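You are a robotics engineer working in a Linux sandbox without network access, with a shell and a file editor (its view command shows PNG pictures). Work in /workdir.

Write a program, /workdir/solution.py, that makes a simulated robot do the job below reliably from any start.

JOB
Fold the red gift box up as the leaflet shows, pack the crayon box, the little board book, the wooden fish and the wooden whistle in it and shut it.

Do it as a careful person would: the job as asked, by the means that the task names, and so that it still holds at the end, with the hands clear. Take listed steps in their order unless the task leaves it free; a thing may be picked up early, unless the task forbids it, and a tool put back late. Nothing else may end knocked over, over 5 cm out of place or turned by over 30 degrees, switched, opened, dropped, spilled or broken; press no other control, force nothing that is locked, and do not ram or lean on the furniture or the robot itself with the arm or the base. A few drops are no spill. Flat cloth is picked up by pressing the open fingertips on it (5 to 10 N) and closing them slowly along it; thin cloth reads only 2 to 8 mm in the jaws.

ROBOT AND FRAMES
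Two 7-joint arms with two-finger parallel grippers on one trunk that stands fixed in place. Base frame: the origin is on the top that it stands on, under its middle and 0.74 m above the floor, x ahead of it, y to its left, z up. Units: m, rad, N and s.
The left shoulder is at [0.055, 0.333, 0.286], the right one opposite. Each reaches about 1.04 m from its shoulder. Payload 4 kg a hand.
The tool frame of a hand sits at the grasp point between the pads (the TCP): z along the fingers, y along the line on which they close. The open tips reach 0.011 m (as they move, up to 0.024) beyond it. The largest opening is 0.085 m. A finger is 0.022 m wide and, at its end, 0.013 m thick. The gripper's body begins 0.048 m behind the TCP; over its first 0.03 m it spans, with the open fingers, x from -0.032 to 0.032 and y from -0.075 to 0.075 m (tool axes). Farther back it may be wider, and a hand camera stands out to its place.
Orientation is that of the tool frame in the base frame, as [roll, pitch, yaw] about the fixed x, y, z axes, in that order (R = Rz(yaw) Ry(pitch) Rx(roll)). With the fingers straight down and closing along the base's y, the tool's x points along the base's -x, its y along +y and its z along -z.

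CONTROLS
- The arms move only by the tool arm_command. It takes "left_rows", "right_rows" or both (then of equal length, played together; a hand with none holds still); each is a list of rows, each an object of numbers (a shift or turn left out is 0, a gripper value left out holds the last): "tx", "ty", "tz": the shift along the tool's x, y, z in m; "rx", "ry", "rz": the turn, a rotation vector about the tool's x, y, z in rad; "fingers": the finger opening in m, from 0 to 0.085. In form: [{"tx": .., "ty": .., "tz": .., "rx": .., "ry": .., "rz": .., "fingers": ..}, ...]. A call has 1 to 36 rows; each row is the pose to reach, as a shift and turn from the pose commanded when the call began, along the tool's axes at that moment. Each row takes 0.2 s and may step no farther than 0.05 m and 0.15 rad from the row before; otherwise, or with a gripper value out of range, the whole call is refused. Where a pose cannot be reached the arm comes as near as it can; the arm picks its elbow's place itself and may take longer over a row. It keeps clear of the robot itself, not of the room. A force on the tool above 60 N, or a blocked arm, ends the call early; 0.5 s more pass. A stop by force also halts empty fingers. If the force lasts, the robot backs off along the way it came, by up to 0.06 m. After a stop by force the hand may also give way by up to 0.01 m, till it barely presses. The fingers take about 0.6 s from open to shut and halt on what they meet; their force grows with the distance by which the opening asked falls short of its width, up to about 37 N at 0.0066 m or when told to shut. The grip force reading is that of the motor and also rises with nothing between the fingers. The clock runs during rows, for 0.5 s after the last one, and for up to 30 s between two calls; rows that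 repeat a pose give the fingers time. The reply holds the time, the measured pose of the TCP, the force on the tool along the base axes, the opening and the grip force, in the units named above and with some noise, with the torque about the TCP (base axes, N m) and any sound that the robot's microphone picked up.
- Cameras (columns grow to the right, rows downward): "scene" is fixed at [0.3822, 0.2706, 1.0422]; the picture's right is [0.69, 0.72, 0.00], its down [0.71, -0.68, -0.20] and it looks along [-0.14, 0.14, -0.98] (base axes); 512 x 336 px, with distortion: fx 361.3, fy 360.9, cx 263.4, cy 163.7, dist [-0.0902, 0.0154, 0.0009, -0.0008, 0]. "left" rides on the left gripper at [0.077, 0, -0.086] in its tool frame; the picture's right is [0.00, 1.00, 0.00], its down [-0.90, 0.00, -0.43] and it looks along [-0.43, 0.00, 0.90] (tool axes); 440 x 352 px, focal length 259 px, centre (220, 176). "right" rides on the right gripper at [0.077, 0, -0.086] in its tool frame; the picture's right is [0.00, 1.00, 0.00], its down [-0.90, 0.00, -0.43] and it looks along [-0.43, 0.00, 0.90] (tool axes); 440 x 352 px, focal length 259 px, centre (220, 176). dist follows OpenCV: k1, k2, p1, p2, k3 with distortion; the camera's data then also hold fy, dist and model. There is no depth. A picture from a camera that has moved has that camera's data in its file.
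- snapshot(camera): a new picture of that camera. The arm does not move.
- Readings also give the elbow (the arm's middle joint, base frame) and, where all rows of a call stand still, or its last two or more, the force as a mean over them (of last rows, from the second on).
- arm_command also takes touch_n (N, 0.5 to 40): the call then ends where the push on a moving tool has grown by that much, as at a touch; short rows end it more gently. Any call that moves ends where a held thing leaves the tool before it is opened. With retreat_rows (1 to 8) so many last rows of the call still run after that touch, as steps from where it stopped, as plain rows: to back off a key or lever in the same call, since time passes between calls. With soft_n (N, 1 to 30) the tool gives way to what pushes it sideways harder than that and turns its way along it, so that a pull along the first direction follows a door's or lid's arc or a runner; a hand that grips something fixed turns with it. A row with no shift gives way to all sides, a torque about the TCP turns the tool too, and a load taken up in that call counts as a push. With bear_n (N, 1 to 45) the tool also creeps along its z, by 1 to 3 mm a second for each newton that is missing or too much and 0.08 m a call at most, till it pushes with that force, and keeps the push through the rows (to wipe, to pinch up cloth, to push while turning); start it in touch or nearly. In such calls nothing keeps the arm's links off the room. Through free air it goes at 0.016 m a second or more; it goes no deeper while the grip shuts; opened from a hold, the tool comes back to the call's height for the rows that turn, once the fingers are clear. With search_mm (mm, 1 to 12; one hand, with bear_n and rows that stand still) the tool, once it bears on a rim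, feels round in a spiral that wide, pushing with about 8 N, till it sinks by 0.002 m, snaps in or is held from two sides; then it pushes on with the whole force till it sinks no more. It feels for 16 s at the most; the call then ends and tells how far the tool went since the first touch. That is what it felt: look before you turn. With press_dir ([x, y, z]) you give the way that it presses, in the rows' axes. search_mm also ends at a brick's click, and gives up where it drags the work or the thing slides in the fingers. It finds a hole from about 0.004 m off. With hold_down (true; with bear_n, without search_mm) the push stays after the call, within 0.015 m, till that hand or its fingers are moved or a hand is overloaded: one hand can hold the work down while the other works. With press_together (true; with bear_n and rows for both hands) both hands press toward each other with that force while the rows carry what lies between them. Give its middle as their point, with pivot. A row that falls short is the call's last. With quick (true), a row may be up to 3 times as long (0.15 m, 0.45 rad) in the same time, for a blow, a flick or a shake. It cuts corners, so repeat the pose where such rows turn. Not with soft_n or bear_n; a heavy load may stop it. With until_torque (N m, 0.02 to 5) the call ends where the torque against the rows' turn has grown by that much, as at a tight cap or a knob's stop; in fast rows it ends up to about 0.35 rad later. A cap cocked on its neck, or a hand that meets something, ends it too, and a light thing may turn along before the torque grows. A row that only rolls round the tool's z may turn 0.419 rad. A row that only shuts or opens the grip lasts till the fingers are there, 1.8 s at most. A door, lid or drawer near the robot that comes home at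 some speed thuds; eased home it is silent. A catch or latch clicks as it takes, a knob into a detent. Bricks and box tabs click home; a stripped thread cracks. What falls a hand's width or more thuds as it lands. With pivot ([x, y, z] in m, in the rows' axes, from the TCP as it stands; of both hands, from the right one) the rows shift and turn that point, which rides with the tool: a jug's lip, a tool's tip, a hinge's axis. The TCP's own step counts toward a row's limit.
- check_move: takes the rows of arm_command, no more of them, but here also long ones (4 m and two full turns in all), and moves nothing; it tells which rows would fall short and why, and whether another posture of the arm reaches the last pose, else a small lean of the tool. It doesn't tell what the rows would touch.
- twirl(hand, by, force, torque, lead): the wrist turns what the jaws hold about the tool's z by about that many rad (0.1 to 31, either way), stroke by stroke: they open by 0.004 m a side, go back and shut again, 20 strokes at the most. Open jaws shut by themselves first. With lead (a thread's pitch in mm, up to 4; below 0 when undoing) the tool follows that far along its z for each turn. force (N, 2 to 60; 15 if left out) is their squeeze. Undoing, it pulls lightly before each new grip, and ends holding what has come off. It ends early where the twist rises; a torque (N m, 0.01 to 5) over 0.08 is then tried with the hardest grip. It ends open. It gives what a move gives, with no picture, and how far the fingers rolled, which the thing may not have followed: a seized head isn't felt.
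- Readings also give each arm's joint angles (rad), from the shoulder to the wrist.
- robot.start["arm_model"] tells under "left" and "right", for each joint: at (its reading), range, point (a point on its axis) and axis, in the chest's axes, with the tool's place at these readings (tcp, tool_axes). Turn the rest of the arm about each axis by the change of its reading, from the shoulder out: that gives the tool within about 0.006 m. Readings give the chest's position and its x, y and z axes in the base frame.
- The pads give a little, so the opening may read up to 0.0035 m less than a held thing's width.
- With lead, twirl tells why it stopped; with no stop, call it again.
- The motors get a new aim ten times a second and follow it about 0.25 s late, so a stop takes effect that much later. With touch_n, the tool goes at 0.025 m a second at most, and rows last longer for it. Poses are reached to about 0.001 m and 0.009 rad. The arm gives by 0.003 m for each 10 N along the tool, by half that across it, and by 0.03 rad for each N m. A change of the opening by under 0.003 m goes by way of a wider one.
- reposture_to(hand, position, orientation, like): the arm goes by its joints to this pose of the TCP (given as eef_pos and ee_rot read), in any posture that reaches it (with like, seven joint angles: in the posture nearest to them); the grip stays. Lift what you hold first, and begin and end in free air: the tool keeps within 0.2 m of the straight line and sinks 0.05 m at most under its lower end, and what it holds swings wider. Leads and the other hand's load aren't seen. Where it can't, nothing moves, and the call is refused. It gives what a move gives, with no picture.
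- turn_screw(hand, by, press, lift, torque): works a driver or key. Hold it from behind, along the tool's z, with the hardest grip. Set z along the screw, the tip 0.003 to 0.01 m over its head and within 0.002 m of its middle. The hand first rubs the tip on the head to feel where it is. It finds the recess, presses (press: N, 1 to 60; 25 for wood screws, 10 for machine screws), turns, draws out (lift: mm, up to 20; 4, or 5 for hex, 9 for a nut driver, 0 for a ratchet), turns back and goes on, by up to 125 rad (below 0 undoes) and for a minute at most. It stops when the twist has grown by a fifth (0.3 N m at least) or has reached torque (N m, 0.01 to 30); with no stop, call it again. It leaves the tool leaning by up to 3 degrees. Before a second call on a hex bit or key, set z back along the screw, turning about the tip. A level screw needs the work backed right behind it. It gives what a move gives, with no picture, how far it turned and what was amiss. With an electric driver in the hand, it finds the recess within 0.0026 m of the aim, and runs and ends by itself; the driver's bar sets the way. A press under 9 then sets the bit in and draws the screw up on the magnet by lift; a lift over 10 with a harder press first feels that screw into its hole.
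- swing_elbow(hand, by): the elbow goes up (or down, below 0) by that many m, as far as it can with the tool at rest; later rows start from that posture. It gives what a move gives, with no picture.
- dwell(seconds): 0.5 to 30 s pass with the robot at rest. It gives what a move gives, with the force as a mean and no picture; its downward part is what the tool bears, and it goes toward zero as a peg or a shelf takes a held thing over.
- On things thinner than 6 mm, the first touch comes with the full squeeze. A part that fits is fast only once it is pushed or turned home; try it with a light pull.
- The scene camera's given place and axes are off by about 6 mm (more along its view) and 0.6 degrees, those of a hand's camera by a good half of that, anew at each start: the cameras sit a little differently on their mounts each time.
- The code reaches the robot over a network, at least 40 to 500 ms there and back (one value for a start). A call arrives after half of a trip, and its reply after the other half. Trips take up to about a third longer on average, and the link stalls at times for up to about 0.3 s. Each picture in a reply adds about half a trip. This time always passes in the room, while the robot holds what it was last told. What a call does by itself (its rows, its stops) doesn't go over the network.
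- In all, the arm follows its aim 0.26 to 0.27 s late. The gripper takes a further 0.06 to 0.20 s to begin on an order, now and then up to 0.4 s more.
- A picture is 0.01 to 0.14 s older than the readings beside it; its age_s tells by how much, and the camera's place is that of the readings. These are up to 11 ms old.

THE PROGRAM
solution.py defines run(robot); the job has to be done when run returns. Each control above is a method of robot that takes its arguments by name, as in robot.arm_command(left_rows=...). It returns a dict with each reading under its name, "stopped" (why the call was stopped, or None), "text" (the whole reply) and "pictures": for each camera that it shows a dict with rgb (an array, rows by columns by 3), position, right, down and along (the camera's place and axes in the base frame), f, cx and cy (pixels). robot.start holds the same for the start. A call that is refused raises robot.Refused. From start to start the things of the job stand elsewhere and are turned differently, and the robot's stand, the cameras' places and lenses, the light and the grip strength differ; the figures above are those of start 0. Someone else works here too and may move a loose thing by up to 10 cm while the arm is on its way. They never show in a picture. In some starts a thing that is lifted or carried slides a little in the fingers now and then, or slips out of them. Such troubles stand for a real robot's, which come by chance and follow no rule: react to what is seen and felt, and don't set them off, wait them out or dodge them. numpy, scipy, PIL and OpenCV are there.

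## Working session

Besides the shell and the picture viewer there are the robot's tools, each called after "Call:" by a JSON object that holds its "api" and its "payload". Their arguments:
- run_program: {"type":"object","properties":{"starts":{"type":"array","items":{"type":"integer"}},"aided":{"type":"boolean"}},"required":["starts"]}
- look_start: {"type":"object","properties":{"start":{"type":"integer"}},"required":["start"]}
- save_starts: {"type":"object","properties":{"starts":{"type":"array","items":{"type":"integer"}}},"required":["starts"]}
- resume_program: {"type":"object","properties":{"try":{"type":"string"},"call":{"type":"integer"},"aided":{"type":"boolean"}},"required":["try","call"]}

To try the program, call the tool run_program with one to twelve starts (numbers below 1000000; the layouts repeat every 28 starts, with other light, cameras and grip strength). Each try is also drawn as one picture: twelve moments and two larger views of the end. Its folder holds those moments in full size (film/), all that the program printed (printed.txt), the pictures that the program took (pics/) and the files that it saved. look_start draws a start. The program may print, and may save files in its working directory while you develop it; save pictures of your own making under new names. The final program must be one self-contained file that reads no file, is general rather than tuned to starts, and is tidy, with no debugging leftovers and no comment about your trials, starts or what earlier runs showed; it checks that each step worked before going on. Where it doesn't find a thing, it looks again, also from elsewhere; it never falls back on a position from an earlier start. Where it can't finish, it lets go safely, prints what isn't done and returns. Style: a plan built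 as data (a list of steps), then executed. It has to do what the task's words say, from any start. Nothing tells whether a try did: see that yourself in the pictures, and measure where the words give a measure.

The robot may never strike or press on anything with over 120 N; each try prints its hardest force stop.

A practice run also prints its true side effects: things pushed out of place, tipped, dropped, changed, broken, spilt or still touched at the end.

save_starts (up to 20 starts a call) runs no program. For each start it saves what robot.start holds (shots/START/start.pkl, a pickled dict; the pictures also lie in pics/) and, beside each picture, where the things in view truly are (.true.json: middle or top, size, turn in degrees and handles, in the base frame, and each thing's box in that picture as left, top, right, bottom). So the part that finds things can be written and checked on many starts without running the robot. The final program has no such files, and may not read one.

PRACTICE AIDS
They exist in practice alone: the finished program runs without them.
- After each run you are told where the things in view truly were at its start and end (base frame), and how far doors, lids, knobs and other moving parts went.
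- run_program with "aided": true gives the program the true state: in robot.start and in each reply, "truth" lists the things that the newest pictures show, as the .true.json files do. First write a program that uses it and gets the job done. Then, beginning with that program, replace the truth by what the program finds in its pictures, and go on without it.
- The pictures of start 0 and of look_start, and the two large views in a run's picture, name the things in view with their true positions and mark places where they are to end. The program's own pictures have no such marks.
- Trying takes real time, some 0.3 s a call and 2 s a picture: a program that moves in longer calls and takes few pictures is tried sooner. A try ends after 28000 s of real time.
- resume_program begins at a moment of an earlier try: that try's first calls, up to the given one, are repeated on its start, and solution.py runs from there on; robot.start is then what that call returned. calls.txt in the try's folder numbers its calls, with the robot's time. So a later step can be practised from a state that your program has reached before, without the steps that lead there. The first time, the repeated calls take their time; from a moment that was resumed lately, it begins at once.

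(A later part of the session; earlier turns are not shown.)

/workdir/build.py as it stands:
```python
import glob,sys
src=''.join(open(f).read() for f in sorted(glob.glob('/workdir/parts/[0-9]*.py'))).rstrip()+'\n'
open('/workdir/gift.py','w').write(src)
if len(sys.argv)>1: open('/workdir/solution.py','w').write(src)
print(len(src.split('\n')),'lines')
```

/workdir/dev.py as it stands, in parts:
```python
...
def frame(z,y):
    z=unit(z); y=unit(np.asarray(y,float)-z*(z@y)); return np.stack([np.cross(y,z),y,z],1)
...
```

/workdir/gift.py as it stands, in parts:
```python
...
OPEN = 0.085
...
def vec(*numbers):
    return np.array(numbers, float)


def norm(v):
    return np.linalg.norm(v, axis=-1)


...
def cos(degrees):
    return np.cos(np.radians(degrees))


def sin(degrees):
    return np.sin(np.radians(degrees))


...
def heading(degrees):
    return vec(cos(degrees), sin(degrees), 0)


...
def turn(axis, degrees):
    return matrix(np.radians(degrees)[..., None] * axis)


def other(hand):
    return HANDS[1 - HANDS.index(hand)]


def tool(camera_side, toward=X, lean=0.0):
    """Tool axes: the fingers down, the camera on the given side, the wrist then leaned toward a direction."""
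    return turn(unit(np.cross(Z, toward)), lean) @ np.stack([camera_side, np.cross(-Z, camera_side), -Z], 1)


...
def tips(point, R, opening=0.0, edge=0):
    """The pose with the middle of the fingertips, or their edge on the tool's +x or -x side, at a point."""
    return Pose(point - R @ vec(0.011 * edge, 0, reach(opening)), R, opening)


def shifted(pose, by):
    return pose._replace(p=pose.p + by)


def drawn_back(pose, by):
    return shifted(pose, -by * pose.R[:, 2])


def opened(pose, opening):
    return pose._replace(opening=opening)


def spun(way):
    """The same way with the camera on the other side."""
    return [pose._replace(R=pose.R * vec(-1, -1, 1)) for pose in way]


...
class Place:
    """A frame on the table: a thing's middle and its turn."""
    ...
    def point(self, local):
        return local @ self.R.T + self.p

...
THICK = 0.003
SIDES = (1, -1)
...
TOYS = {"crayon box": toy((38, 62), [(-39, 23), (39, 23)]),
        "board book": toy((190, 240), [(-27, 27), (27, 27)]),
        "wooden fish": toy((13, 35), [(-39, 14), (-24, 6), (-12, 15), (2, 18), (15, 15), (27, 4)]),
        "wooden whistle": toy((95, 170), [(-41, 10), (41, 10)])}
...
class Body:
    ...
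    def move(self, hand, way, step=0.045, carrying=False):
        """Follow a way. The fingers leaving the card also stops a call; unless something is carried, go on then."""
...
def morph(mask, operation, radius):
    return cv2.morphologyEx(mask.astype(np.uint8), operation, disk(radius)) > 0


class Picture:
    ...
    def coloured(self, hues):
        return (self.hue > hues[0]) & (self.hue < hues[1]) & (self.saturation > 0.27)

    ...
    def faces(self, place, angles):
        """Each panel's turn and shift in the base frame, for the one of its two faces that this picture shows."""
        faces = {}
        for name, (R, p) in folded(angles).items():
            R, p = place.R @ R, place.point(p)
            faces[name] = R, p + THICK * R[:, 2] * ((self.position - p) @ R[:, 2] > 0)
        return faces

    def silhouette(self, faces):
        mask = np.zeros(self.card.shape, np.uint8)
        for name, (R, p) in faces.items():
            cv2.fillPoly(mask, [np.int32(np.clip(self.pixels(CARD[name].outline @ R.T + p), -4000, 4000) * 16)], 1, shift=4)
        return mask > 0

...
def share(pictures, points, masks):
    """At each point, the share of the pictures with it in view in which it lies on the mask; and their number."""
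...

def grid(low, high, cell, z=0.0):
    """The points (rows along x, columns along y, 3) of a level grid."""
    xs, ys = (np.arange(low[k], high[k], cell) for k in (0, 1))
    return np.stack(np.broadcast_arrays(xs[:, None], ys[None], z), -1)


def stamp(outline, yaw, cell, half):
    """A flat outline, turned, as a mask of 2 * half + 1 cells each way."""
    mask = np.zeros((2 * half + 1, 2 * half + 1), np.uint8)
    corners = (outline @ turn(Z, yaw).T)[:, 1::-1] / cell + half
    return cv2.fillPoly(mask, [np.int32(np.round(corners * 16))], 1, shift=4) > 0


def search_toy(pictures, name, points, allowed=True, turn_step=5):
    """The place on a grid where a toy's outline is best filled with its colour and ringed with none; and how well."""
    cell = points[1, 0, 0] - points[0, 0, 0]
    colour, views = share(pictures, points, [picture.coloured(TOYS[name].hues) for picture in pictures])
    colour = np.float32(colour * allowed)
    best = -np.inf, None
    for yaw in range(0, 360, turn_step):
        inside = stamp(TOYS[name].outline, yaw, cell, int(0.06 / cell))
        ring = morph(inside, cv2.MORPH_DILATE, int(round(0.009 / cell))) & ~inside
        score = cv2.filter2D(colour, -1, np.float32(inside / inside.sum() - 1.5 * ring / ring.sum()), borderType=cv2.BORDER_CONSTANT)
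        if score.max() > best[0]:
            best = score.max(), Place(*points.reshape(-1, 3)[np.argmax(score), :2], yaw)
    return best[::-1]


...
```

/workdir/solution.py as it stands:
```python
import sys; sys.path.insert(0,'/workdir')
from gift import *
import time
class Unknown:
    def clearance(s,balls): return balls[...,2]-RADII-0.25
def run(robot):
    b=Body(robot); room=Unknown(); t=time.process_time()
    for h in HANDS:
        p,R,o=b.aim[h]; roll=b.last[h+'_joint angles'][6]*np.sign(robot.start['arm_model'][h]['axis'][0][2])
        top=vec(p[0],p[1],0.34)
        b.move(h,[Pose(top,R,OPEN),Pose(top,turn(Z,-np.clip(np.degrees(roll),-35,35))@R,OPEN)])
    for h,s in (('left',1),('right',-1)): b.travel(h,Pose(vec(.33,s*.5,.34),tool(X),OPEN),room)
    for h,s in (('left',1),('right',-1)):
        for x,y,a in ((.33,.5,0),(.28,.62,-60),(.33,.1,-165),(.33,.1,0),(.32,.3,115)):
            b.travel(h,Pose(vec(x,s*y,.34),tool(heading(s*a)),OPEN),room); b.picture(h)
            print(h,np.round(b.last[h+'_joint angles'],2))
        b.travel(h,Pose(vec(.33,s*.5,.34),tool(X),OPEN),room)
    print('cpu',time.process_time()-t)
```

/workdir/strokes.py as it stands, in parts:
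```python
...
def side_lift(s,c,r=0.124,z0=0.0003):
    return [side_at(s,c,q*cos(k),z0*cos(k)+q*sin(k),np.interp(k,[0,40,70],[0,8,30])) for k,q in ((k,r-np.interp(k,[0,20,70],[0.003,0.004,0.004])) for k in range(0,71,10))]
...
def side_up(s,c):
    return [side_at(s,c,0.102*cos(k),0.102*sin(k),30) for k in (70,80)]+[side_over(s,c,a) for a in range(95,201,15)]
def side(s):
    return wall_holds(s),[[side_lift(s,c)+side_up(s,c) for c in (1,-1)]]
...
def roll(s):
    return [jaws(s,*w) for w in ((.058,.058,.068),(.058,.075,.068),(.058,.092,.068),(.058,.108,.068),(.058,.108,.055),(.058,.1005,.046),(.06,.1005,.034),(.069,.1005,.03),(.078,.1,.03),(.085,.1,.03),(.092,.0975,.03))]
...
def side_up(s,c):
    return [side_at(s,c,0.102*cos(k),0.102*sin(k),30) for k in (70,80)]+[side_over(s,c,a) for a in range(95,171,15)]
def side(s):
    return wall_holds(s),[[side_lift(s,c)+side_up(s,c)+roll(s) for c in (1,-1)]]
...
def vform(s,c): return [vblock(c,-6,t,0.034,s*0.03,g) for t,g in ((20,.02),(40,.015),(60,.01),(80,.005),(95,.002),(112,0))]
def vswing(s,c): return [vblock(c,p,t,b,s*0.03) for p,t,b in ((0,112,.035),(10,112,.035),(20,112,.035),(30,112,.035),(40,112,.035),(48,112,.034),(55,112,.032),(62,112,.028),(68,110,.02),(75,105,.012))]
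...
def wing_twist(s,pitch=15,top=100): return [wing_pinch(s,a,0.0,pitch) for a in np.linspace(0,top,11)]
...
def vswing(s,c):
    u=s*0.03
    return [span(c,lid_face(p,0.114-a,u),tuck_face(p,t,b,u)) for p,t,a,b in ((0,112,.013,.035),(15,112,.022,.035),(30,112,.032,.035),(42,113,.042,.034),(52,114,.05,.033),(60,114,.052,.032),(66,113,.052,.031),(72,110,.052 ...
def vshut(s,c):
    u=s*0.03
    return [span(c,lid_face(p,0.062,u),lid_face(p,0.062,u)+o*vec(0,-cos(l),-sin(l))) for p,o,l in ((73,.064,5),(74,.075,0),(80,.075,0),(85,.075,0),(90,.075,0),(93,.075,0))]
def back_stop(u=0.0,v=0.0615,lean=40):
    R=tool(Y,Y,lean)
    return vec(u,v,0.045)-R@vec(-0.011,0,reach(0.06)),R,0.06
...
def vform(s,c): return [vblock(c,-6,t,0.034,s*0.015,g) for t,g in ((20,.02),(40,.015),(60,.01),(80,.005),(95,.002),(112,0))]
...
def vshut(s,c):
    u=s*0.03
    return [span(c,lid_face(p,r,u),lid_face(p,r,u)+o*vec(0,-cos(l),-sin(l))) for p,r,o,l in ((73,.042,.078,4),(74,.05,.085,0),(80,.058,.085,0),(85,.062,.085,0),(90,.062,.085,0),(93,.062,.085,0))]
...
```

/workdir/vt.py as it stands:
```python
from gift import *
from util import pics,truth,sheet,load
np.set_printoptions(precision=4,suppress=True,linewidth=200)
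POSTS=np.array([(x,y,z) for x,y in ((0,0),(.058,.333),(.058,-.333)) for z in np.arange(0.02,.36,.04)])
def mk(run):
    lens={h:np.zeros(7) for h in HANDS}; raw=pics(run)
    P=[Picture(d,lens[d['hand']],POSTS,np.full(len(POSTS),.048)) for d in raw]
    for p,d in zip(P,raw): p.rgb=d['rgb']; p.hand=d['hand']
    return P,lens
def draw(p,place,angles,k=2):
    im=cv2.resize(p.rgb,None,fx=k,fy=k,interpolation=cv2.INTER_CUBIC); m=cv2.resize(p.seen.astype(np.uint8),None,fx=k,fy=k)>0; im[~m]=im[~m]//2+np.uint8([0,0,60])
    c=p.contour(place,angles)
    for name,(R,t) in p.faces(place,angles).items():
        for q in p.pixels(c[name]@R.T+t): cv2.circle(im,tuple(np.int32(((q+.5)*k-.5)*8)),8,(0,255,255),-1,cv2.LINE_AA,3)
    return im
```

View /workdir/v/a.png

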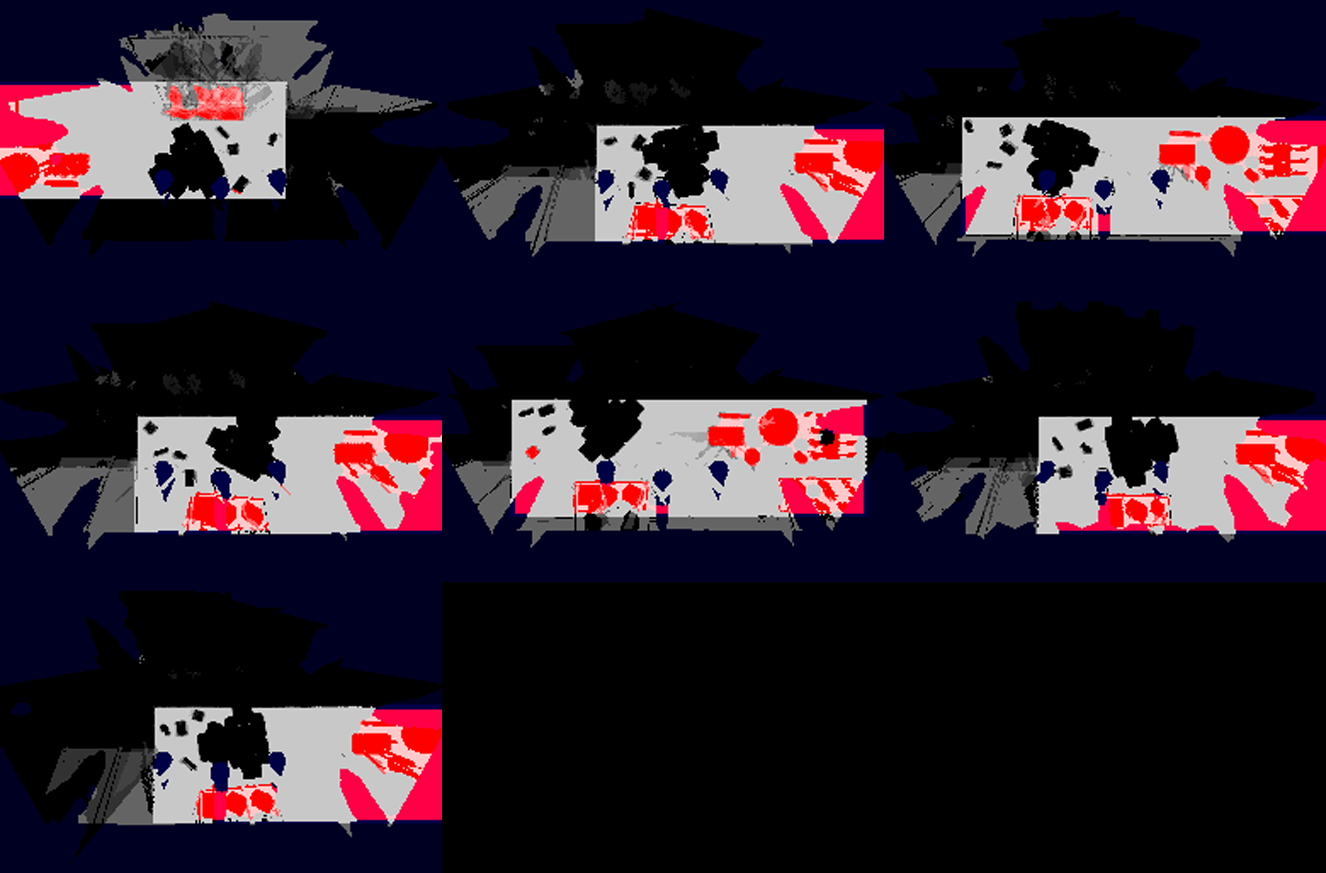

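```bash
cd /workdir
grep -h -E "edge|pinch|slid|up F|o=" runs/031_start24/printed.txt runs/032_start24/printed.txt | cut -c1-150; cut -c1-110 runs/021_start24/printed.txt | tail -14; cut -c1-120 runs/024_start24/printed.txt | grep -E "over|held|free"
```

```text
[20] pinch F[0.9 0.2 6.4] | lfe=90 fw=90 liw=96 lwt=84 low=90 lbe=90 bw=84 l=6 rfe=89 | 0.312 -0.161 90.0 t0
[23] edge 0.1211 0.0002 F[-0.5  0.5 -0.1] | lfe=90 fw=90 liw=96 lwt=84 low=90 lbe=90 bw=84 rfe=89 | 0.312 -0.162 90.0 t0
[25] up F[-0.1 -0.4  1. ] | riw=11 rwt=71 fw=90 liw=96 lwt=84 low=90 row=90 rbe=90 l=6 | 0.312 -0.162 90.0 t0
[27] o=0.0171 g=31 F[-4.3 -0.3  2.3] | rwt=87 riw=78 row=89 rbe=89 fw=90 liw=96 lwt=84 low=90 bw=85 | 0.312 -0.16 90.0 t0
[28] slid 0.0302 F[ 7.3  7.7 51.8] | rwt=84 riw=82 row=90 rbe=90 fw=90 liw=96 lwt=84 low=90 bw=85 | 0.312 -0.16 90.0 t0
[1] a o=0.0502 g=2 F[-1.5  1.2  4.7] | rwt=85 riw=20 row=84 fw=90 liw=96 rbe=92 lwt=84 low=90 l=6 | 0.313 -0.162 90.0 t0
[2] (0.058, 0.1005, 0.046) o=0.0425 g=0 F[-0.3  1.1  3.7] | rwt=77 riw=39 row=89 rbe=98 fw=90 liw=96 lwt=84 low=90 bw=85 | 0.312 -0.162 90.0 t0
[3] (0.06, 0.1005, 0.034) o=0.0409 g=1 F[ 0.2 -0.2  2.1] | rwt=95 riw=36 row=89 rbe=89 fw=90 liw=96 lwt=84 low=90 bw=85 | 0.312 -0.163 90.0 t0
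[4] (0.064, 0.1005, 0.022) o=0.0371 g=0 F[-0.1  0.3  2. ] | riw=50 rwt=97 row=89 rbe=89 fw=90 liw=96 lwt=84 low=90 bw=86 | 0.312 -0.163 90.0 t0
[5] (0.07, 0.1005, 0.014) o=0.0301 g=1 F[-0.4  0.4  2.1] | riw=60 row=89 rwt=97 rbe=89 fw=90 liw=96 lwt=84 low=90 bw=86 | 0.312 -0.163 90.0 t0
[6] (0.077, 0.1, 0.012) o=0.0254 g=8 F[-5.6  0.5  1.5] | riw=65 row=89 rwt=96 rbe=89 fw=90 liw=96 lwt=84 low=90 bw=86 | 0.312 -0.161 90.0 t0
[7] (0.084, 0.1, 0.012) o=0.0180 g=8 F[-4.  -0.5  6.3] | riw=92 row=89 rwt=77 rbe=89 fw=90 liw=96 lwt=84 low=90 bw=86 | 0.313 -0.161 90.0 t0
[8] (0.0945, 0.0955, 0.012) o=0.0091 g=27 F[-3.6 -1.1  5.8] | riw=110 row=90 rwt=70 rbe=90 fw=90 liw=96 lwt=84 low=90 bw=86 | 0.312 -0.162 90.0 t0
[9] w o=0.0091 g=26 F[-3.6  0.1  5.1] | riw=109 row=90 rwt=71 rbe=90 fw=90 liw=96 lwt=84 low=90 bw=86 | 0.312 -0.162 90.0 t0
[10] light o=0.0097 g=9 F[-3.6 -0.3  5.4] | riw=109 row=90 rwt=71 rbe=90 fw=90 liw=96 lwt=84 low=90 bw=86 | 0.312 -0.162 90.0 t0
[11] slid o=0.0097 g=9 F[-1.4  0.8 13. ] | riw=99 row=90 rwt=81 rbe=90 fw=90 liw=96 lwt=84 low=90 bw=86 | 0.312 -0.162 90.0 t0
[12] open o=0.0298 g=0 F[-1.2 -0.2  0.6] | row=90 riw=98 rwt=81 rbe=90 fw=90 liw=96 lwt=84 low=90 bw=86 | 0.312 -0.163 90.0 t0
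right [-0.05, -0.05, 0.38]
[8] held F[ 5.   0.  31.9] |  | 0.238 -0.106 101.0 t0
stopped in row 9 (right hand): the force on the tool changed by as much as was asked; the commanded pose now l
[12] push F[ -4.6 -15.2  -0.5] | fw=2 | 0.237 -0.106 102.0 t0
[13] 5 F[ -2.4 -14.3  -1.1] | fw=7 | 0.237 -0.106 102.0 t0
[14] 10 F[ -2.4 -14.6  -0.5] | fw=12 | 0.237 -0.106 102.0 t0
[15] 20 F[ -3.1 -13.4  -0.4] | fw=22 | 0.237 -0.106 102.0 t0
[16] 35 F[-0.7 -9.1  2. ] | fw=37 | 0.237 -0.106 102.0 t0
[17] 0.03 F[ -2.8 -13.2   7.4] | fw=46 | 0.237 -0.106 102.0 t0
[18] 0.015 F[ -5.6 -13.9  19. ] | fw=63 | 0.237 -0.106 102.0 t0
[19] 0.0015 F[-6.4 -8.  25.2] | fw=80 | 0.237 -0.106 102.0 t0
[20] over F[-1.9 -4.6 10.9] | fw=141 rfe=-12 lfe=-12 | 0.237 -0.106 102.0 t0
[21] held F[-1.7 -3.4  8.6] | fw=144 rfe=-22 lfe=-22 | 0.237 -0.106 102.0 t0
[22] free F[-0.3 -0.   0.5] | fw=86 rfe=-10 | 0.237 -0.107 102.0 t0
[4] held F[-3.5 -1.2 28. ] | lfe=-10 fw=86 rfe=-10 | 0.27 -0.139 -90.0 t0
[11] over F[ 2.2  7.4 13.9] | liw=1 bw=140 lwt=-1 l=8 lbe=-4 lfe=-10 fw=86 rbe=-4 | 0.269 -0.139 -90.0 t0
[12] held F[0.8 5.  7.3] | liw=1 bw=145 lwt=-1 l=8 lbe=-21 lfe=-10 fw=86 rbe=-21 | 0.269 -0.139 -90.0 t0
[13] free F[0.6 0.4 0.1] | liw=1 lwt=-1 lfe=-10 lbe=-9 l=8 bw=87 tf=1 | 0.269 -0.139 -90.0 t0
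[30] over F[ 0.7 -0.1  0. ] | rbe=149 lfe=-10 fw=90 bw=81 l=7 rfe=-10 | 0.309 -0.159 90.0 t0
[32] free F[ 0.8 -0.2  0.7] | lfe=-10 rbe=89 fw=90 rfe=-10 lwt=-1 | 0.31 -0.159 90.0 t0
[34] over F[ 0.2  1.3 -0.3] | rfe=154 lfe=-10 fw=90 rbe=89 bw=79 lwt=-1 | 0.31 -0.159 90.0 t0
[36] free F[ 0.4 -0.4 -0.8] | lfe=-10 fw=90 rfe=91 rbe=88 lwt=-1 | 0.31 -0.159 90.0 t0
[52] over F[ 0.2 -0.1  0.8] | lbe=146 rfe=91 fw=90 bw=81 lfe=-10 rbe=88 l=7 | 0.308 -0.158 150.0 t0
[54] free F[-0.5 -0.2  0.1] | rfe=91 fw=90 lbe=87 lwt=-1 lfe=-10 rbe=88 | 0.308 -0.158 150.0 t0
[56] over F[-0.3  1.3  0.1] | lfe=148 rfe=91 fw=90 lbe=87 rbe=88 lwt=-1 bw=77 | 0.309 -0.158 150.0 t0
[58] free F[-0.4  0.7 -0.6] | rfe=91 fw=90 lfe=88 lwt=-1 lbe=87 rbe=88 | 0.308 -0.158 150.0 t0
```

```bash
cd /workdir && cut -c1-130 runs/034_start24/printed.txt | head -16;  cut -c1-110 runs/042_start24/printed.txt | head -34
```

```text
wing score 0.33 left 0 [0 1]
[14] pinched o=0.0031 g=29 F [-0.4  0.7  0.1] bw=86 lid=5 lw=0 [0.314, -0.11] 165.0 0
[15] half o=0.0031 g=29 F [-1.4  2.3 -1.3] bw=86 lid=4 tuck=1 lw=50 [0.314, -0.109] 165.0 1
[16] twisted o=0.0033 g=29 F [ 0.7  1.6 -0.3] bw=86 lid=3 tuck=1 lw=99 [0.315, -0.11] 165.0 1
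[19] let go o=0.0402 g=0 F [0.4 1.1 0. ] bw=86 tuck=1 lw=50 [0.314, -0.111] 165.0 1
SHORT ['right hand out of reach, approached as far as the arm can: row 12 (row 12: joint 6 at its end (1 is at the shoulder); shor
[22] 0 o=0.0447 g=0 F [ 0.2 -0.1  0.9] bw=86 lw=50 [0.313, -0.111] 165.0 1
[23] 1 o=0.0447 g=0 F [ 0.1 -0.1 -0.1] lw=52 [0.313, -0.111] 165.0 1
[24] 2 o=0.0447 g=0 F [-1.1  0.4 -0.3] lw=73 [0.313, -0.111] 165.0 1
[25] 3 o=0.0447 g=0 F [-1.1 -0.6  0.4] lid=6 lw=96 [0.312, -0.111] 164.0 1
[27] 4 o=0.0327 g=0 F [-2.1  1.1 -0.5] lid=6 lw=117 [0.312, -0.111] 164.0 0
[28] 5 o=0.0195 g=1 F [-2.9  1.  -0.4] lid=7 lw=140 [0.311, -0.111] 164.0 0
[29] 6 o=0.0098 g=2 F [-1.8  0.8 -0.2] lid=7 lw=163 [0.311, -0.11] 164.0 0
[30] held o=0.0098 g=2 F [-2.3  0.7 -0.1] lid=7 lw=163 [0.311, -0.11] 164.0 0
[31] free o=0.0753 g=0 F [ 0.1 -1.  -0.2] bw=88 lid=8 lw=97 [0.314, -0.111] 165.0 0
[36] rest o=0.0853 g=0 F [0.9 0.4 0. ] bw=88 lid=8 tuck=1 rw=0 lw=97 [0.314, -0.111] 165.0 0
[1] deep o=0.0371 F [ 0.3 -1.3 11.4] lid=10 tuck=116 [0.316, -0.111] -30.0 0
[3] let go o=0.0357 F [-0.3  0.2  0. ] bw=84 lid=2 tuck=68 [0.316, -0.111] -30.0 0
[18] 0 o=0.0362 F [0.1 0.1 0.3] bw=84 lid=2 tuck=68 [0.313, -0.039] -10.0 0
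[19] 1 o=0.0362 F [-1.1 -0.2  0.7] bw=84 lid=3 tuck=80 [0.313, -0.039] -10.0 0
[20] 2 o=0.0364 F [-1.  -0.4  2.6] bw=84 lid=3 tuck=92 [0.313, -0.039] -10.0 0
SHORT ['right hand out of reach, approached as far as the arm can: row 2 (row 2: the arm would meet the other 
[21] 3 o=0.0364 F [-0.3 -0.7  2.1] bw=84 lid=4 tuck=99 [0.313, -0.039] -10.0 0
SHORT ['right hand out of reach, approached as far as the arm can: row 1 (row 1: the arm would meet the other 
[22] 0 o=0.0364 F [ 0.6 -0.6  4. ] bw=84 lid=4 tuck=100 [0.313, -0.039] -10.0 0
[23] 1 o=0.0357 F [ 0.3 -0.1  2.4] bw=87 lid=12 tuck=112 [0.313, -0.039] -10.0 0
[25] 2 o=0.0424 F [ 0.7 -1.2  4.6] bw=91 lid=25 tuck=115 [0.313, -0.043] -10.0 0
[26] 3 o=0.0516 F [-0.4 -0.8  6.8] bw=91 lid=35 tuck=115 [0.312, -0.043] -10.0 0
[27] 4 o=0.0516 F [-0.1 -0.9  5.1] bw=91 lid=45 tuck=116 [0.312, -0.043] -10.0 0
[28] 5 o=0.0516 F [-0.3 -0.1  5. ] bw=91 lid=55 tuck=116 [0.313, -0.042] -10.0 0
[29] 6 o=0.0516 F [ 1.5 -0.1  3.9] bw=91 lid=61 tuck=115 [0.313, -0.041] -10.0 0
[30] 7 o=0.0519 F [0.8 1.4 3. ] bw=91 lid=67 tuck=114 [0.312, -0.042] -10.0 0
[32] 8 o=0.0625 F [-0.2  0.2  4.1] bw=91 lid=69 tuck=103 [0.312, -0.042] -10.0 0
[33] 9 o=0.0748 F [0.7 0.7 0.3] bw=91 lid=73 tuck=102 [0.312, -0.046] -11.0 0
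[35] 10 o=0.0751 F [0.6 0.9 3.4] bw=91 lid=74 tuck=102 [0.312, -0.046] -11.0 0
[36] 11 o=0.0751 F [ 1.2 -0.3  3.7] bw=91 lid=81 tuck=98 [0.312, -0.046] -11.0 0
[37] 12 o=0.0751 F [-0.2 -0.1  4.5] bw=91 lid=86 tuck=93 [0.312, -0.046] -11.0 0
[38] 13 o=0.0751 F [ 0.2 -0.1  3.2] bw=91 lid=91 tuck=89 [0.312, -0.046] -11.0 0
[40] held o=0.0751 F [ 0.1 -0.5  4. ] bw=91 lid=91 tuck=89 [0.312, -0.046] -10.0 0
[41] up o=0.0746 F [ 0.1  0.3 -0.8] bw=91 lid=91 tuck=89 [0.312, -0.046] -10.0 0
[42] up o=0.0746 F [-0.2 -0.2 -1.2] bw=91 lid=91 tuck=89 [0.312, -0.046] -10.0 0
[44] later o=0.0746 F [-0.  0. -0.] bw=91 lid=91 tuck=89 [0.312, -0.046] -10.0 0
[48] rest o=0.0851 F [ 0.   0.4 -0.1]  [0.312, -0.046] -10.0 0
```

```bash
cd /workdir && python - <<'EOF'
s=open('parts/5_sight.py').read()
old=s[s.index("def search_toy("):]
new='''def search_toy(pictures, name, points, handicap=0.0, turn_step=4):
    """The place on a grid where a toy's outline is best filled with its colour and ringed with none; and how well."""
    cell = points[1, 0, 0] - points[0, 0, 0]
    colour = np.float32(share(pictures, points, [picture.coloured(TOYS[name].hues) for picture in pictures])[0])
    gay = np.float32(share(pictures, points, [picture.coloured((13, 300)) for picture in pictures])[0])
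    best = -np.inf, None
    for yaw in range(0, 360, turn_step):
        inside = stamp(TOYS[name].outline, yaw, cell, int(0.06 / cell))
        ring = morph(inside, cv2.MORPH_DILATE, int(round(0.008 / cell))) & ~inside
        within, around = np.float32(inside / inside.sum()), np.float32(ring / ring.sum())
        own = cv2.filter2D(colour, -1, within - around, borderType=cv2.BORDER_CONSTANT)
        solid = cv2.filter2D(gay, -1, within - around, borderType=cv2.BORDER_CONSTANT)
        score = np.minimum(0.4 * own + 0.6 * solid, 2 * own) - handicap
        if score.max() > best[0]:
            best = score.max(), Place(*points.reshape(-1, 3)[np.argmax(score), :2], yaw)
    return best[::-1]


'''
s=s.replace(old,new)
s=s.replace('''def grid(low''','''def mismatch(pictures, place, angles):
    """How many pixels are red and not the card's, or the card's and not red."""
    return sum(morph((picture.silhouette(picture.faces(place, angles)) != picture.card) & picture.seen, cv2.MORPH_OPEN, 1).sum()
               for picture in pictures)


def grid(low''')
open('parts/5_sight.py','w').write(s)
EOF
cat > parts/7_strokes.py <<'EOF'
# ------------------------------------------------------------------------------------------------ strokes
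# A stroke is a list of moves of the working hand, in the box's frame. Creases spring back, so each is bent well past
# its place and held there. A way of doing a fold offers several holds for the other hand and several variants of
# each stroke; which of them suit the arms depends on where the box lies.
Move = namedtuple("Move", "verb way amount")
Method = namedtuple("Method", "holds strokes")
NIP = Move("nip", [], None)
HOLD = Move("hold", [], None)
LID_HINGE, LID_LENGTH = vec(0, 0.062, 0.0605), 0.114


def go(way, step=0.045):
    return Move("go", way, step)


def stay(seconds):
    return Move("stay", [], seconds)


def raised(pose, by=0.08):
    return shifted(pose, by * Z)


def poses_of(stroke):
    return [pose for move in stroke for pose in move.way]


def blend(x, xs, *tables):
    return [np.interp(x, xs, table) for table in tables]


def pinch_hold(u, camera, lean=0, down=0.0):
    """The front wall in the jaws."""
    pose = opened(tips(vec(u, -0.059, 0.024), tool(camera * X, np.sign(u) * X, lean)), 0.034)
    return Move("pinch", [drawn_back(pose, 0.11), pose], down)


def pinch_holds(side, spots, down=0.0):
    return [pinch_hold(-side * u, camera, lean, down) for camera in SIDES for u, lean in spots]


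def press_hold(point, camera_side, toward, lean, newtons):
    """The open fingertips pressed on flat card."""
    pose = tips(point + (THICK + 0.011 * sin(lean)) * Z, tool(camera_side, toward, lean), 0.06)
    return Move("press", [raised(pose, 0.12), pose], newtons)


def beside(crease, out, camera, far, high, lean=0.0):
    """The shut fingertips' inner edge so far out from a crease and so high."""
    return tips(crease + far * out + high * Z, tool(camera * out, out, lean), edge=-camera)


def behind(hinge, out, fold, radius, angle, R, half_width=0.00625):
    """The shut fingertips on the back of a panel that has turned by an angle from one direction toward another."""
    push = fold * cos(angle) - out * sin(angle)
    standoff = 0.0015 + abs(0.011 * R[:, 0] @ push) + abs(half_width * R[:, 1] @ push)
    return tips(hinge + radius * (out * cos(angle) + fold * sin(angle)) - standoff * push, R)


def find_edge(crease, out, camera, length, droop):
    """Come down next to a flat flap and feel for the table and for the flap's edge."""
    start = beside(crease, out, camera, length + 0.009, 0.012)
    return [go([raised(start), start]), Move("edge", [beside(crease, out, camera, length, 0)], droop)]


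def bent_over(crease, out, radius, angle, lean):
    return beside(crease, out, 1, radius * cos(angle) + 0.0015 * sin(angle), radius * sin(angle) + 0.0015 * (1 - cos(angle)), lean)


def front_wall(u):
    """Lift the edge by pressing on it, get behind the wall and push it far over."""
    crease = vec(u, -0.059, 0)
    lift = [(0.0485 * cos(a), 0.06 * sin(a), 0) for a in (0, 5, 10, 20, 35)] + [(0.03, 0.038, 0), (0.015, 0.043, 0), (0.0015, 0.047, 8)]
    over = [bent_over(crease, -Y, 0.047, a, *blend(a, [90, 150], [8, 20])) for a in range(90, 151, 10)]
    stroke = [*find_edge(crease, -Y, 1, 0.0584, 0.004), go([beside(crease, -Y, 1, *spot) for spot in lift], 0.004),
              go(over[1:]), stay(25), go(over[::-1] + [beside(crease, -Y, 1, 0.02, z) for z in (0.05, 0.11)])]
    holds = [press_hold(vec(u, 0.03, 0), camera * Y, Y, lean, 38) for camera in SIDES for lean in (25, 35)]
    return Method(holds, [[stroke]])


def back_wall(side):
    """Lift the lid by the edge of its tuck flap, slide down its back and push the wall far over."""
    crease, middle = vec(side * 0.05, 0.059, 0), vec(0, 0.059, 0)
    lift = [(0.2263 - np.interp(a, [0, 20], [0.003, 0.005]), a, np.interp(a, [0, 40, 70], [0, 10, 35])) for a in range(0, 71, 5)]
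    lift += [(0.2, a, np.interp(a, [70, 120], [35, 10])) for a in range(70, 121, 10)]
    lift = [beside(crease, Y, 1, r * cos(a), r * sin(a), lean) for r, a, lean in lift]
    over = [bent_over(middle, Y, r, a, 10) for r, a in ((0.1, 116), (0.048, 116), (0.048, 126), (0.048, 138), (0.048, 150))]
    away = [beside(middle, Y, 1, far, high, 25) for far, high in ((0.03, 0.05), (0.08, 0.08), (0.1, 0.15))]
    stroke = [*find_edge(crease, Y, 1, 0.2263, 0.007), go(lift[:15], 0.02), go(lift[15:] + over), stay(25), go(over[:0:-1] + away)]
    return Method([press_hold(vec(side * 0.185, 0, 0), camera * X, side * X, 15, 30) for camera in SIDES], [[stroke]])


def ears(side):
    """Push the back ear and the front ear of one side round toward each other."""
    def sideways(angle):
        return heading(angle) * vec(side, 1, 1)

    def back(a):
        camera, lean, toward = blend(a, [-25, 0, 30, 60, 90, 120, 155], [-25, -30, -40, -60, -80, -90, -90],
                                     [40, 35, 30, 24, 19, 19, 22], [-25, -35, -55, -80, -90, -90, -90])
        R = tool(sideways(camera), sideways(toward), lean)
        return behind(vec(side * 0.095, 0.059, 0.03), side * X, -Y, np.interp(a, [0, 60], [0.049, 0.04]), a, R)

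    def front(a):
        return behind(vec(side * 0.095, -0.059, 0.042), side * X, Y, 0.036, a, tool(-Y), 0.014)

    def stroke(way):
        start, end = shifted(way[0], vec(side * 0.03, 0, 0.01)), shifted(way[7], vec(side * 0.03, 0, 0.02))
        return [go([raised(start, 0.05), start] + way), stay(10), go(way[:6:-1] + [end, raised(end, 0.04)])]

    return Method(pinch_holds(side, [(0.06, 0), (0.06, 10)]), [[stroke([back(a) for a in np.linspace(-25, 155, 13)])],
                                                               [stroke([front(a) for a in np.linspace(-35, 155, 13)])]])


def side_wall(side):
    """Lift the side flap, push its inner wall over the ears, roll it down in the jaws and slide its tabs home."""
    crease, out = vec(side * 0.0982, 0, 0), side * X

    def jaws(*spans):
        return [tips(vec(side * (inner + outer) / 2, -0.015, z), tool(-Y), outer - inner) for inner, outer, z in spans]

    def stroke(camera):
        lift = [(0.1231 - np.interp(a, [0, 20], [0.003, 0.004]), a, np.interp(a, [0, 40, 70], [0, 8, 30])) for a in range(0, 71, 10)]
        way = [beside(crease, out, camera, r * cos(a), r * sin(a), lean) for r, a, lean in lift + [(0.102, 70, 30), (0.102, 80, 30)]]
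        way += [behind(vec(side * 0.095, 0, 0.06), out, Z, 0.042, a, tool(camera * out, out, np.interp(a, [90, 150], [22, 0])))
                for a in range(95, 171, 15)]
        return [*find_edge(crease, out, camera, 0.1231, 0.004), go(way, 0.02),
                go(jaws((0.058, 0.058, 0.068), (0.058, 0.075, 0.068), (0.058, 0.092, 0.068), (0.058, 0.108, 0.068),
                        (0.058, 0.108, 0.055)), 0.01),
                go(jaws((0.058, 0.1005, 0.046), (0.06, 0.1005, 0.034), (0.064, 0.1005, 0.022), (0.07, 0.1005, 0.014),
                        (0.077, 0.1, 0.012), (0.084, 0.1, 0.012)), 0.004),
                go(jaws((0.0945, 0.0955, 0.012))), stay(3), go(jaws((0.0915, 0.0985, 0.012))),
                Move("click", jaws((0.0915, 0.0985, 0.003)), 0.003), go(jaws((0.08, 0.11, 0.012))), go(jaws((0.08, 0.11, 0.1)))]

    return Method(pinch_holds(side, [(0.06, 0), (0.06, 10)], 0.002), [[stroke(camera) for camera in SIDES]])


def twisting(way, keep):
    """Nip a flap from above, turn it along a way and let go part of the way back."""
    start, end = opened(way[0], 0.04), opened(way[keep], 0.04)
    return [go([drawn_back(start, 0.06), start]), NIP, go(way), go(way[:keep - 1:-1]), go([end]), go([drawn_back(end, 0.05)])]


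def wing(side):
    """Break the wing's crease by a twist, then squeeze the wing flat on the lid with the jaws from the side."""
    def twist(pitch):
        hinge, turns = vec(side * 0.087, 0.06, 0.136), turn(Z, -side * np.linspace(0, 100, 11))
        return [tips(hinge + T @ vec(side * 0.031, 0, 0), T @ tool(side * X, side * X, pitch)) for T in turns]

    def jaws(*spots):
        R = tool(-side * X, side * X, 45)
        return [tips(vec(side * (0.087 + out), 0.062 + front + opening / 2, z), R, opening, 1) for out, front, z, opening in spots]

    inward = jaws((0.07, -0.018, 0.15, 0.045), (0.05, -0.018, 0.112, 0.045), (0.028, -0.024, 0.112, 0.045), (0.012, -0.033, 0.112, 0.045),
                  (-0.006, -0.034, 0.112, 0.045), (-0.018, -0.027, 0.112, 0.033), (-0.024, -0.016, 0.112, 0.019),
                  (-0.024, -0.0075, 0.112, 0.009))
    outward = jaws((-0.02, -0.062, 0.112, 0.075), (0.05, -0.062, 0.16, 0.075))
    squeezes = [[go(flip(inward), 0.008), stay(8), go(flip(outward))] for flip in (list, spun)]
    return Method(pinch_holds(side, [(0.025, 10), (0.025, 20), (0.04, 10)], 0.0015),
                  [[twisting(twist(15), 7), twisting(spun(twist(30)), 7)], squeezes])


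def on_lid(u, lid, radius):
    """A point on the outer face of the lid when it has swung forward by an angle."""
    return vec(u, np.interp(lid, [0, 30], [0.063, 0.0585]), LID_HINGE[2]) + turn(X, lid) @ vec(0, 0.0015, radius)


def on_tuck(u, lid, tuck, depth):
    return on_lid(u, lid, LID_LENGTH) - turn(X, lid) @ vec(0, 0.0015, 0) + turn(X, lid + tuck) @ vec(0, 0.0015, depth)


def spanning(camera, rear, front, opening):
    """Open jaws with one fingertip at each point."""
    lean = np.degrees(np.arctan2(rear[2] - front[2], rear[1] - front[1]))
    return tips((rear + front) / 2, tool(camera * X, -Y, lean), opening)


def astride(u, camera, lid, tuck, depth, opening):
    """Open jaws over the ridge between the lid and its tuck flap: one fingertip on each."""
    front, foot, up = on_tuck(u, lid, tuck, depth), on_lid(u, lid, 0), turn(X, lid) @ Z
    radius = (front - foot) @ up
    radius -= np.sqrt(max(opening ** 2 - norm(front - foot - radius * up) ** 2, 0))
    return spanning(camera, foot + radius * up, front, opening)


def pushing_tuck(u, camera, angles):
    return [tips(on_tuck(u, -6, tuck, 0.034) + 0.018 * Y, tool(camera * X), 0.036) for tuck in angles]


def tuck_flap(side):
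    """Break the tuck flap's crease by a twist, then bend it down between the open fingertips."""
    def twist(camera, lean):
        turns = [(turn(X, 2 - 13 * t), turn(X, 2 + 65 * t)) for t in np.linspace(0, 1, 9)]
        return [tips(LID_HINGE + side * 0.035 * X + LID_LENGTH * lid @ Z + 0.018 * tuck @ Z, tuck @ tool(camera * X, X, side * lean))
                for lid, tuck in turns]

    def bend(camera):
        way = pushing_tuck(side * 0.03, camera, (20, 40, 60, 80, 95))
        deep = [astride(side * 0.03, camera, -4, tuck, depth, 0.036) for tuck, depth in ((112, 0.0345), (120, 0.0335))]
        return [go([raised(way[0], 0.04)] + way + deep, 0.008), stay(5), go([way[3], way[2], raised(way[2], 0.05)], 0.01)]

    return Method(pinch_holds(side, [(0.06, 0), (0.06, 10)], 0.0015),
                  [[twisting(twist(camera, lean), 5) for camera in SIDES for lean in (0, 25)], [bend(camera) for camera in SIDES]])


def lid():
    """Swing the lid down with its tuck flap kept bent, so that it enters the box, while the other hand backs the box."""
    def stroke(camera):
        take = pushing_tuck(0, camera, (60, 80, 95))
        take += [astride(0, camera, angle, 112, 0.0345, 0.036) for angle in (-4, 0, 15)]
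        swing = [astride(0, camera, *spot) for spot in ((30, 112, 0.036, 0.042), (42, 113, 0.035, 0.05), (52, 114, 0.034, 0.05),
                                                        (60, 114, 0.033, 0.05), (66, 113, 0.032, 0.05), (72, 110, 0.03, 0.05))]
        shut = [spanning(camera, on_lid(0, angle, 0.064), on_lid(0, angle, 0.064) - opening * turn(X, dip) @ Y, opening)
                for angle, opening, dip in ((73, 0.062, 5), (74, 0.075, 0), (80, 0.075, 0), (85, 0.075, 0), (90, 0.075, 0), (93, 0.075, 0))]
        return [go([raised(take[0], 0.04)] + take, 0.008), HOLD, go(swing, 0.008), go(shut[:1], 0.008), go(shut[1:2], 0.008),
                go(shut[2:], 0.005), stay(10), go([raised(shut[-1], 0.01)], 0.005), go([raised(shut[-1])])]

    stop = tips(vec(0, 0.061, 0.045), tool(Y, Y, 40), 0.06, -1)
    return Method([Move("stop", [shifted(stop, vec(0, 0.06, 0.02)), stop], None)], [[stroke(camera) for camera in SIDES]])


Slot = namedtuple("Slot", "u v yaws lean")
SLOTS = {"crayon box": Slot(-0.052, 0.006, [-90], 15), "wooden fish": Slot(0.057, 0.019, [-90], 15),
         "wooden whistle": Slot(0.022, -0.03, [0, 180], 0), "board book": Slot(0.005, 0.02, [-90], 15)}
Grasp = namedtuple("Grasp", "name turn lean tilt")


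def grasps(name, leans, tilts=(0,)):
    length = np.ptp(TOYS[name].outline[:, 0])
    turns = range(0, 360, 90 if length < TOYS[name].width + 0.005 else 180)
    return [Grasp(name, angle, lean, tilt) for angle in turns for lean in leans for tilt in tilts]


def grasp_way(grasp):
    """From above to the grip on a toy, in the toy's frame."""
    width, R = TOYS[grasp.name].width, turn(X, grasp.tilt) @ tool(X, X, grasp.lean)
    height = max(0.009, 0.002 + 0.011 * abs(sin(grasp.lean)) + (width / 2 + 0.018) * abs(sin(grasp.tilt)))
    pose = opened(tips(height * Z, turn(Z, grasp.turn) @ R, width), min(width + 0.024, OPEN))
    return [drawn_back(pose, 0.1), pose]


def slot_ways(grasp):
    """The ways from above the box to a toy on its floor, in the box's frame."""
    slot, outline, ways = SLOTS[grasp.name], TOYS[grasp.name].outline, []
    for yaw in slot.yaws:
        middle = turn(Z, yaw - grasp.turn) @ (outline.min(0) + outline.max(0)) / 2
        pose = raised(Place(slot.u - middle[0], slot.v - middle[1], yaw - grasp.turn).pose(grasp_way(grasp)[1]), THICK)
        ways.append([raised(pose, 0.085), pose])
    return ways


EOF
python build.py && python - <<'EOF'
import sys; sys.path.insert(0,'/workdir')
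import gift as G, strokes as S, numpy as np
def cmp(tag,a,b):
    print(tag,len(a),len(b),'%.5f %.5f %.4f'%tuple(np.max([[np.abs(x[0]-y[0]).max(),np.abs(x[1]-y[1]).max(),abs(x[2]-y[2])] for x,y in zip(a,b)],0)))
for s in (1,-1):
    m=G.ears(s); o=S.ears(s)[1]
    cmp('be',m.strokes[0][0][0].way[2:],o[0][0]); cmp('fe',m.strokes[1][0][0].way[2:],o[1][0])
    for i,c in enumerate((1,-1)):
        m=G.side_wall(s).strokes[0][i]; cmp('side',m[2].way+m[3].way,S.side_lift(s,c,.1231,0)+S.side_up(s,c)+S.roll(s)[:5])
        m=G.tuck_flap(s); cmp('tw',m.strokes[0][2*i+1][2].way,S.twist(s,c,25)); cmp('vf',m.strokes[1][i][0].way[1:],S.vform(s,c))
        cmp('lid',G.poses_of(G.lid().strokes[0][i])[1:],S.vform(0,c)[2:]+S.vswing(0,c)+S.vshut(0,c))
    m=G.wing(s); cmp('wt',m.strokes[0][0][2].way,S.wing_twist(s)); cmp('wq',m.strokes[1][0][0].way[1:],S.wing(s))
cmp('stop',G.lid().holds[0].way[1:],[S.back_stop(v=.061)])
EOF
```

```text
963 lines
be 13 13 0.00000 0.00000 0.0000
fe 13 13 0.00000 0.00000 0.0000
side 21 21 0.00000 0.00000 0.0000
tw 9 9 0.00000 0.00000 0.0000
vf 7 6 0.00000 0.00000 0.0000
lid 20 18 0.00000 0.00000 0.0000
side 21 21 0.00000 0.00000 0.0000
tw 9 9 0.00000 0.00000 0.0000
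vf 7 6 0.00000 0.00000 0.0000
lid 20 18 0.00000 0.00000 0.0000
wt 11 11 0.00000 0.00000 0.0000
wq 7 7 0.00000 0.00000 0.0000
be 13 13 0.00000 0.00000 0.0000
fe 13 13 0.00000 0.00000 0.0000
side 21 21 0.00000 0.00000 0.0000
tw 9 9 0.00000 0.00000 0.0000
vf 7 6 0.00000 0.00000 0.0000
lid 20 18 0.00000 0.00000 0.0000
side 21 21 0.00000 0.00000 0.0000
tw 9 9 0.00000 0.00000 0.0000
vf 7 6 0.00000 0.00000 0.0000
lid 20 18 0.00000 0.00000 0.0000
wt 11 11 0.00000 0.00000 0.0000
wq 7 7 0.00000 0.00000 0.0000
stop 1 1 0.00000 0.00000 0.0000
```

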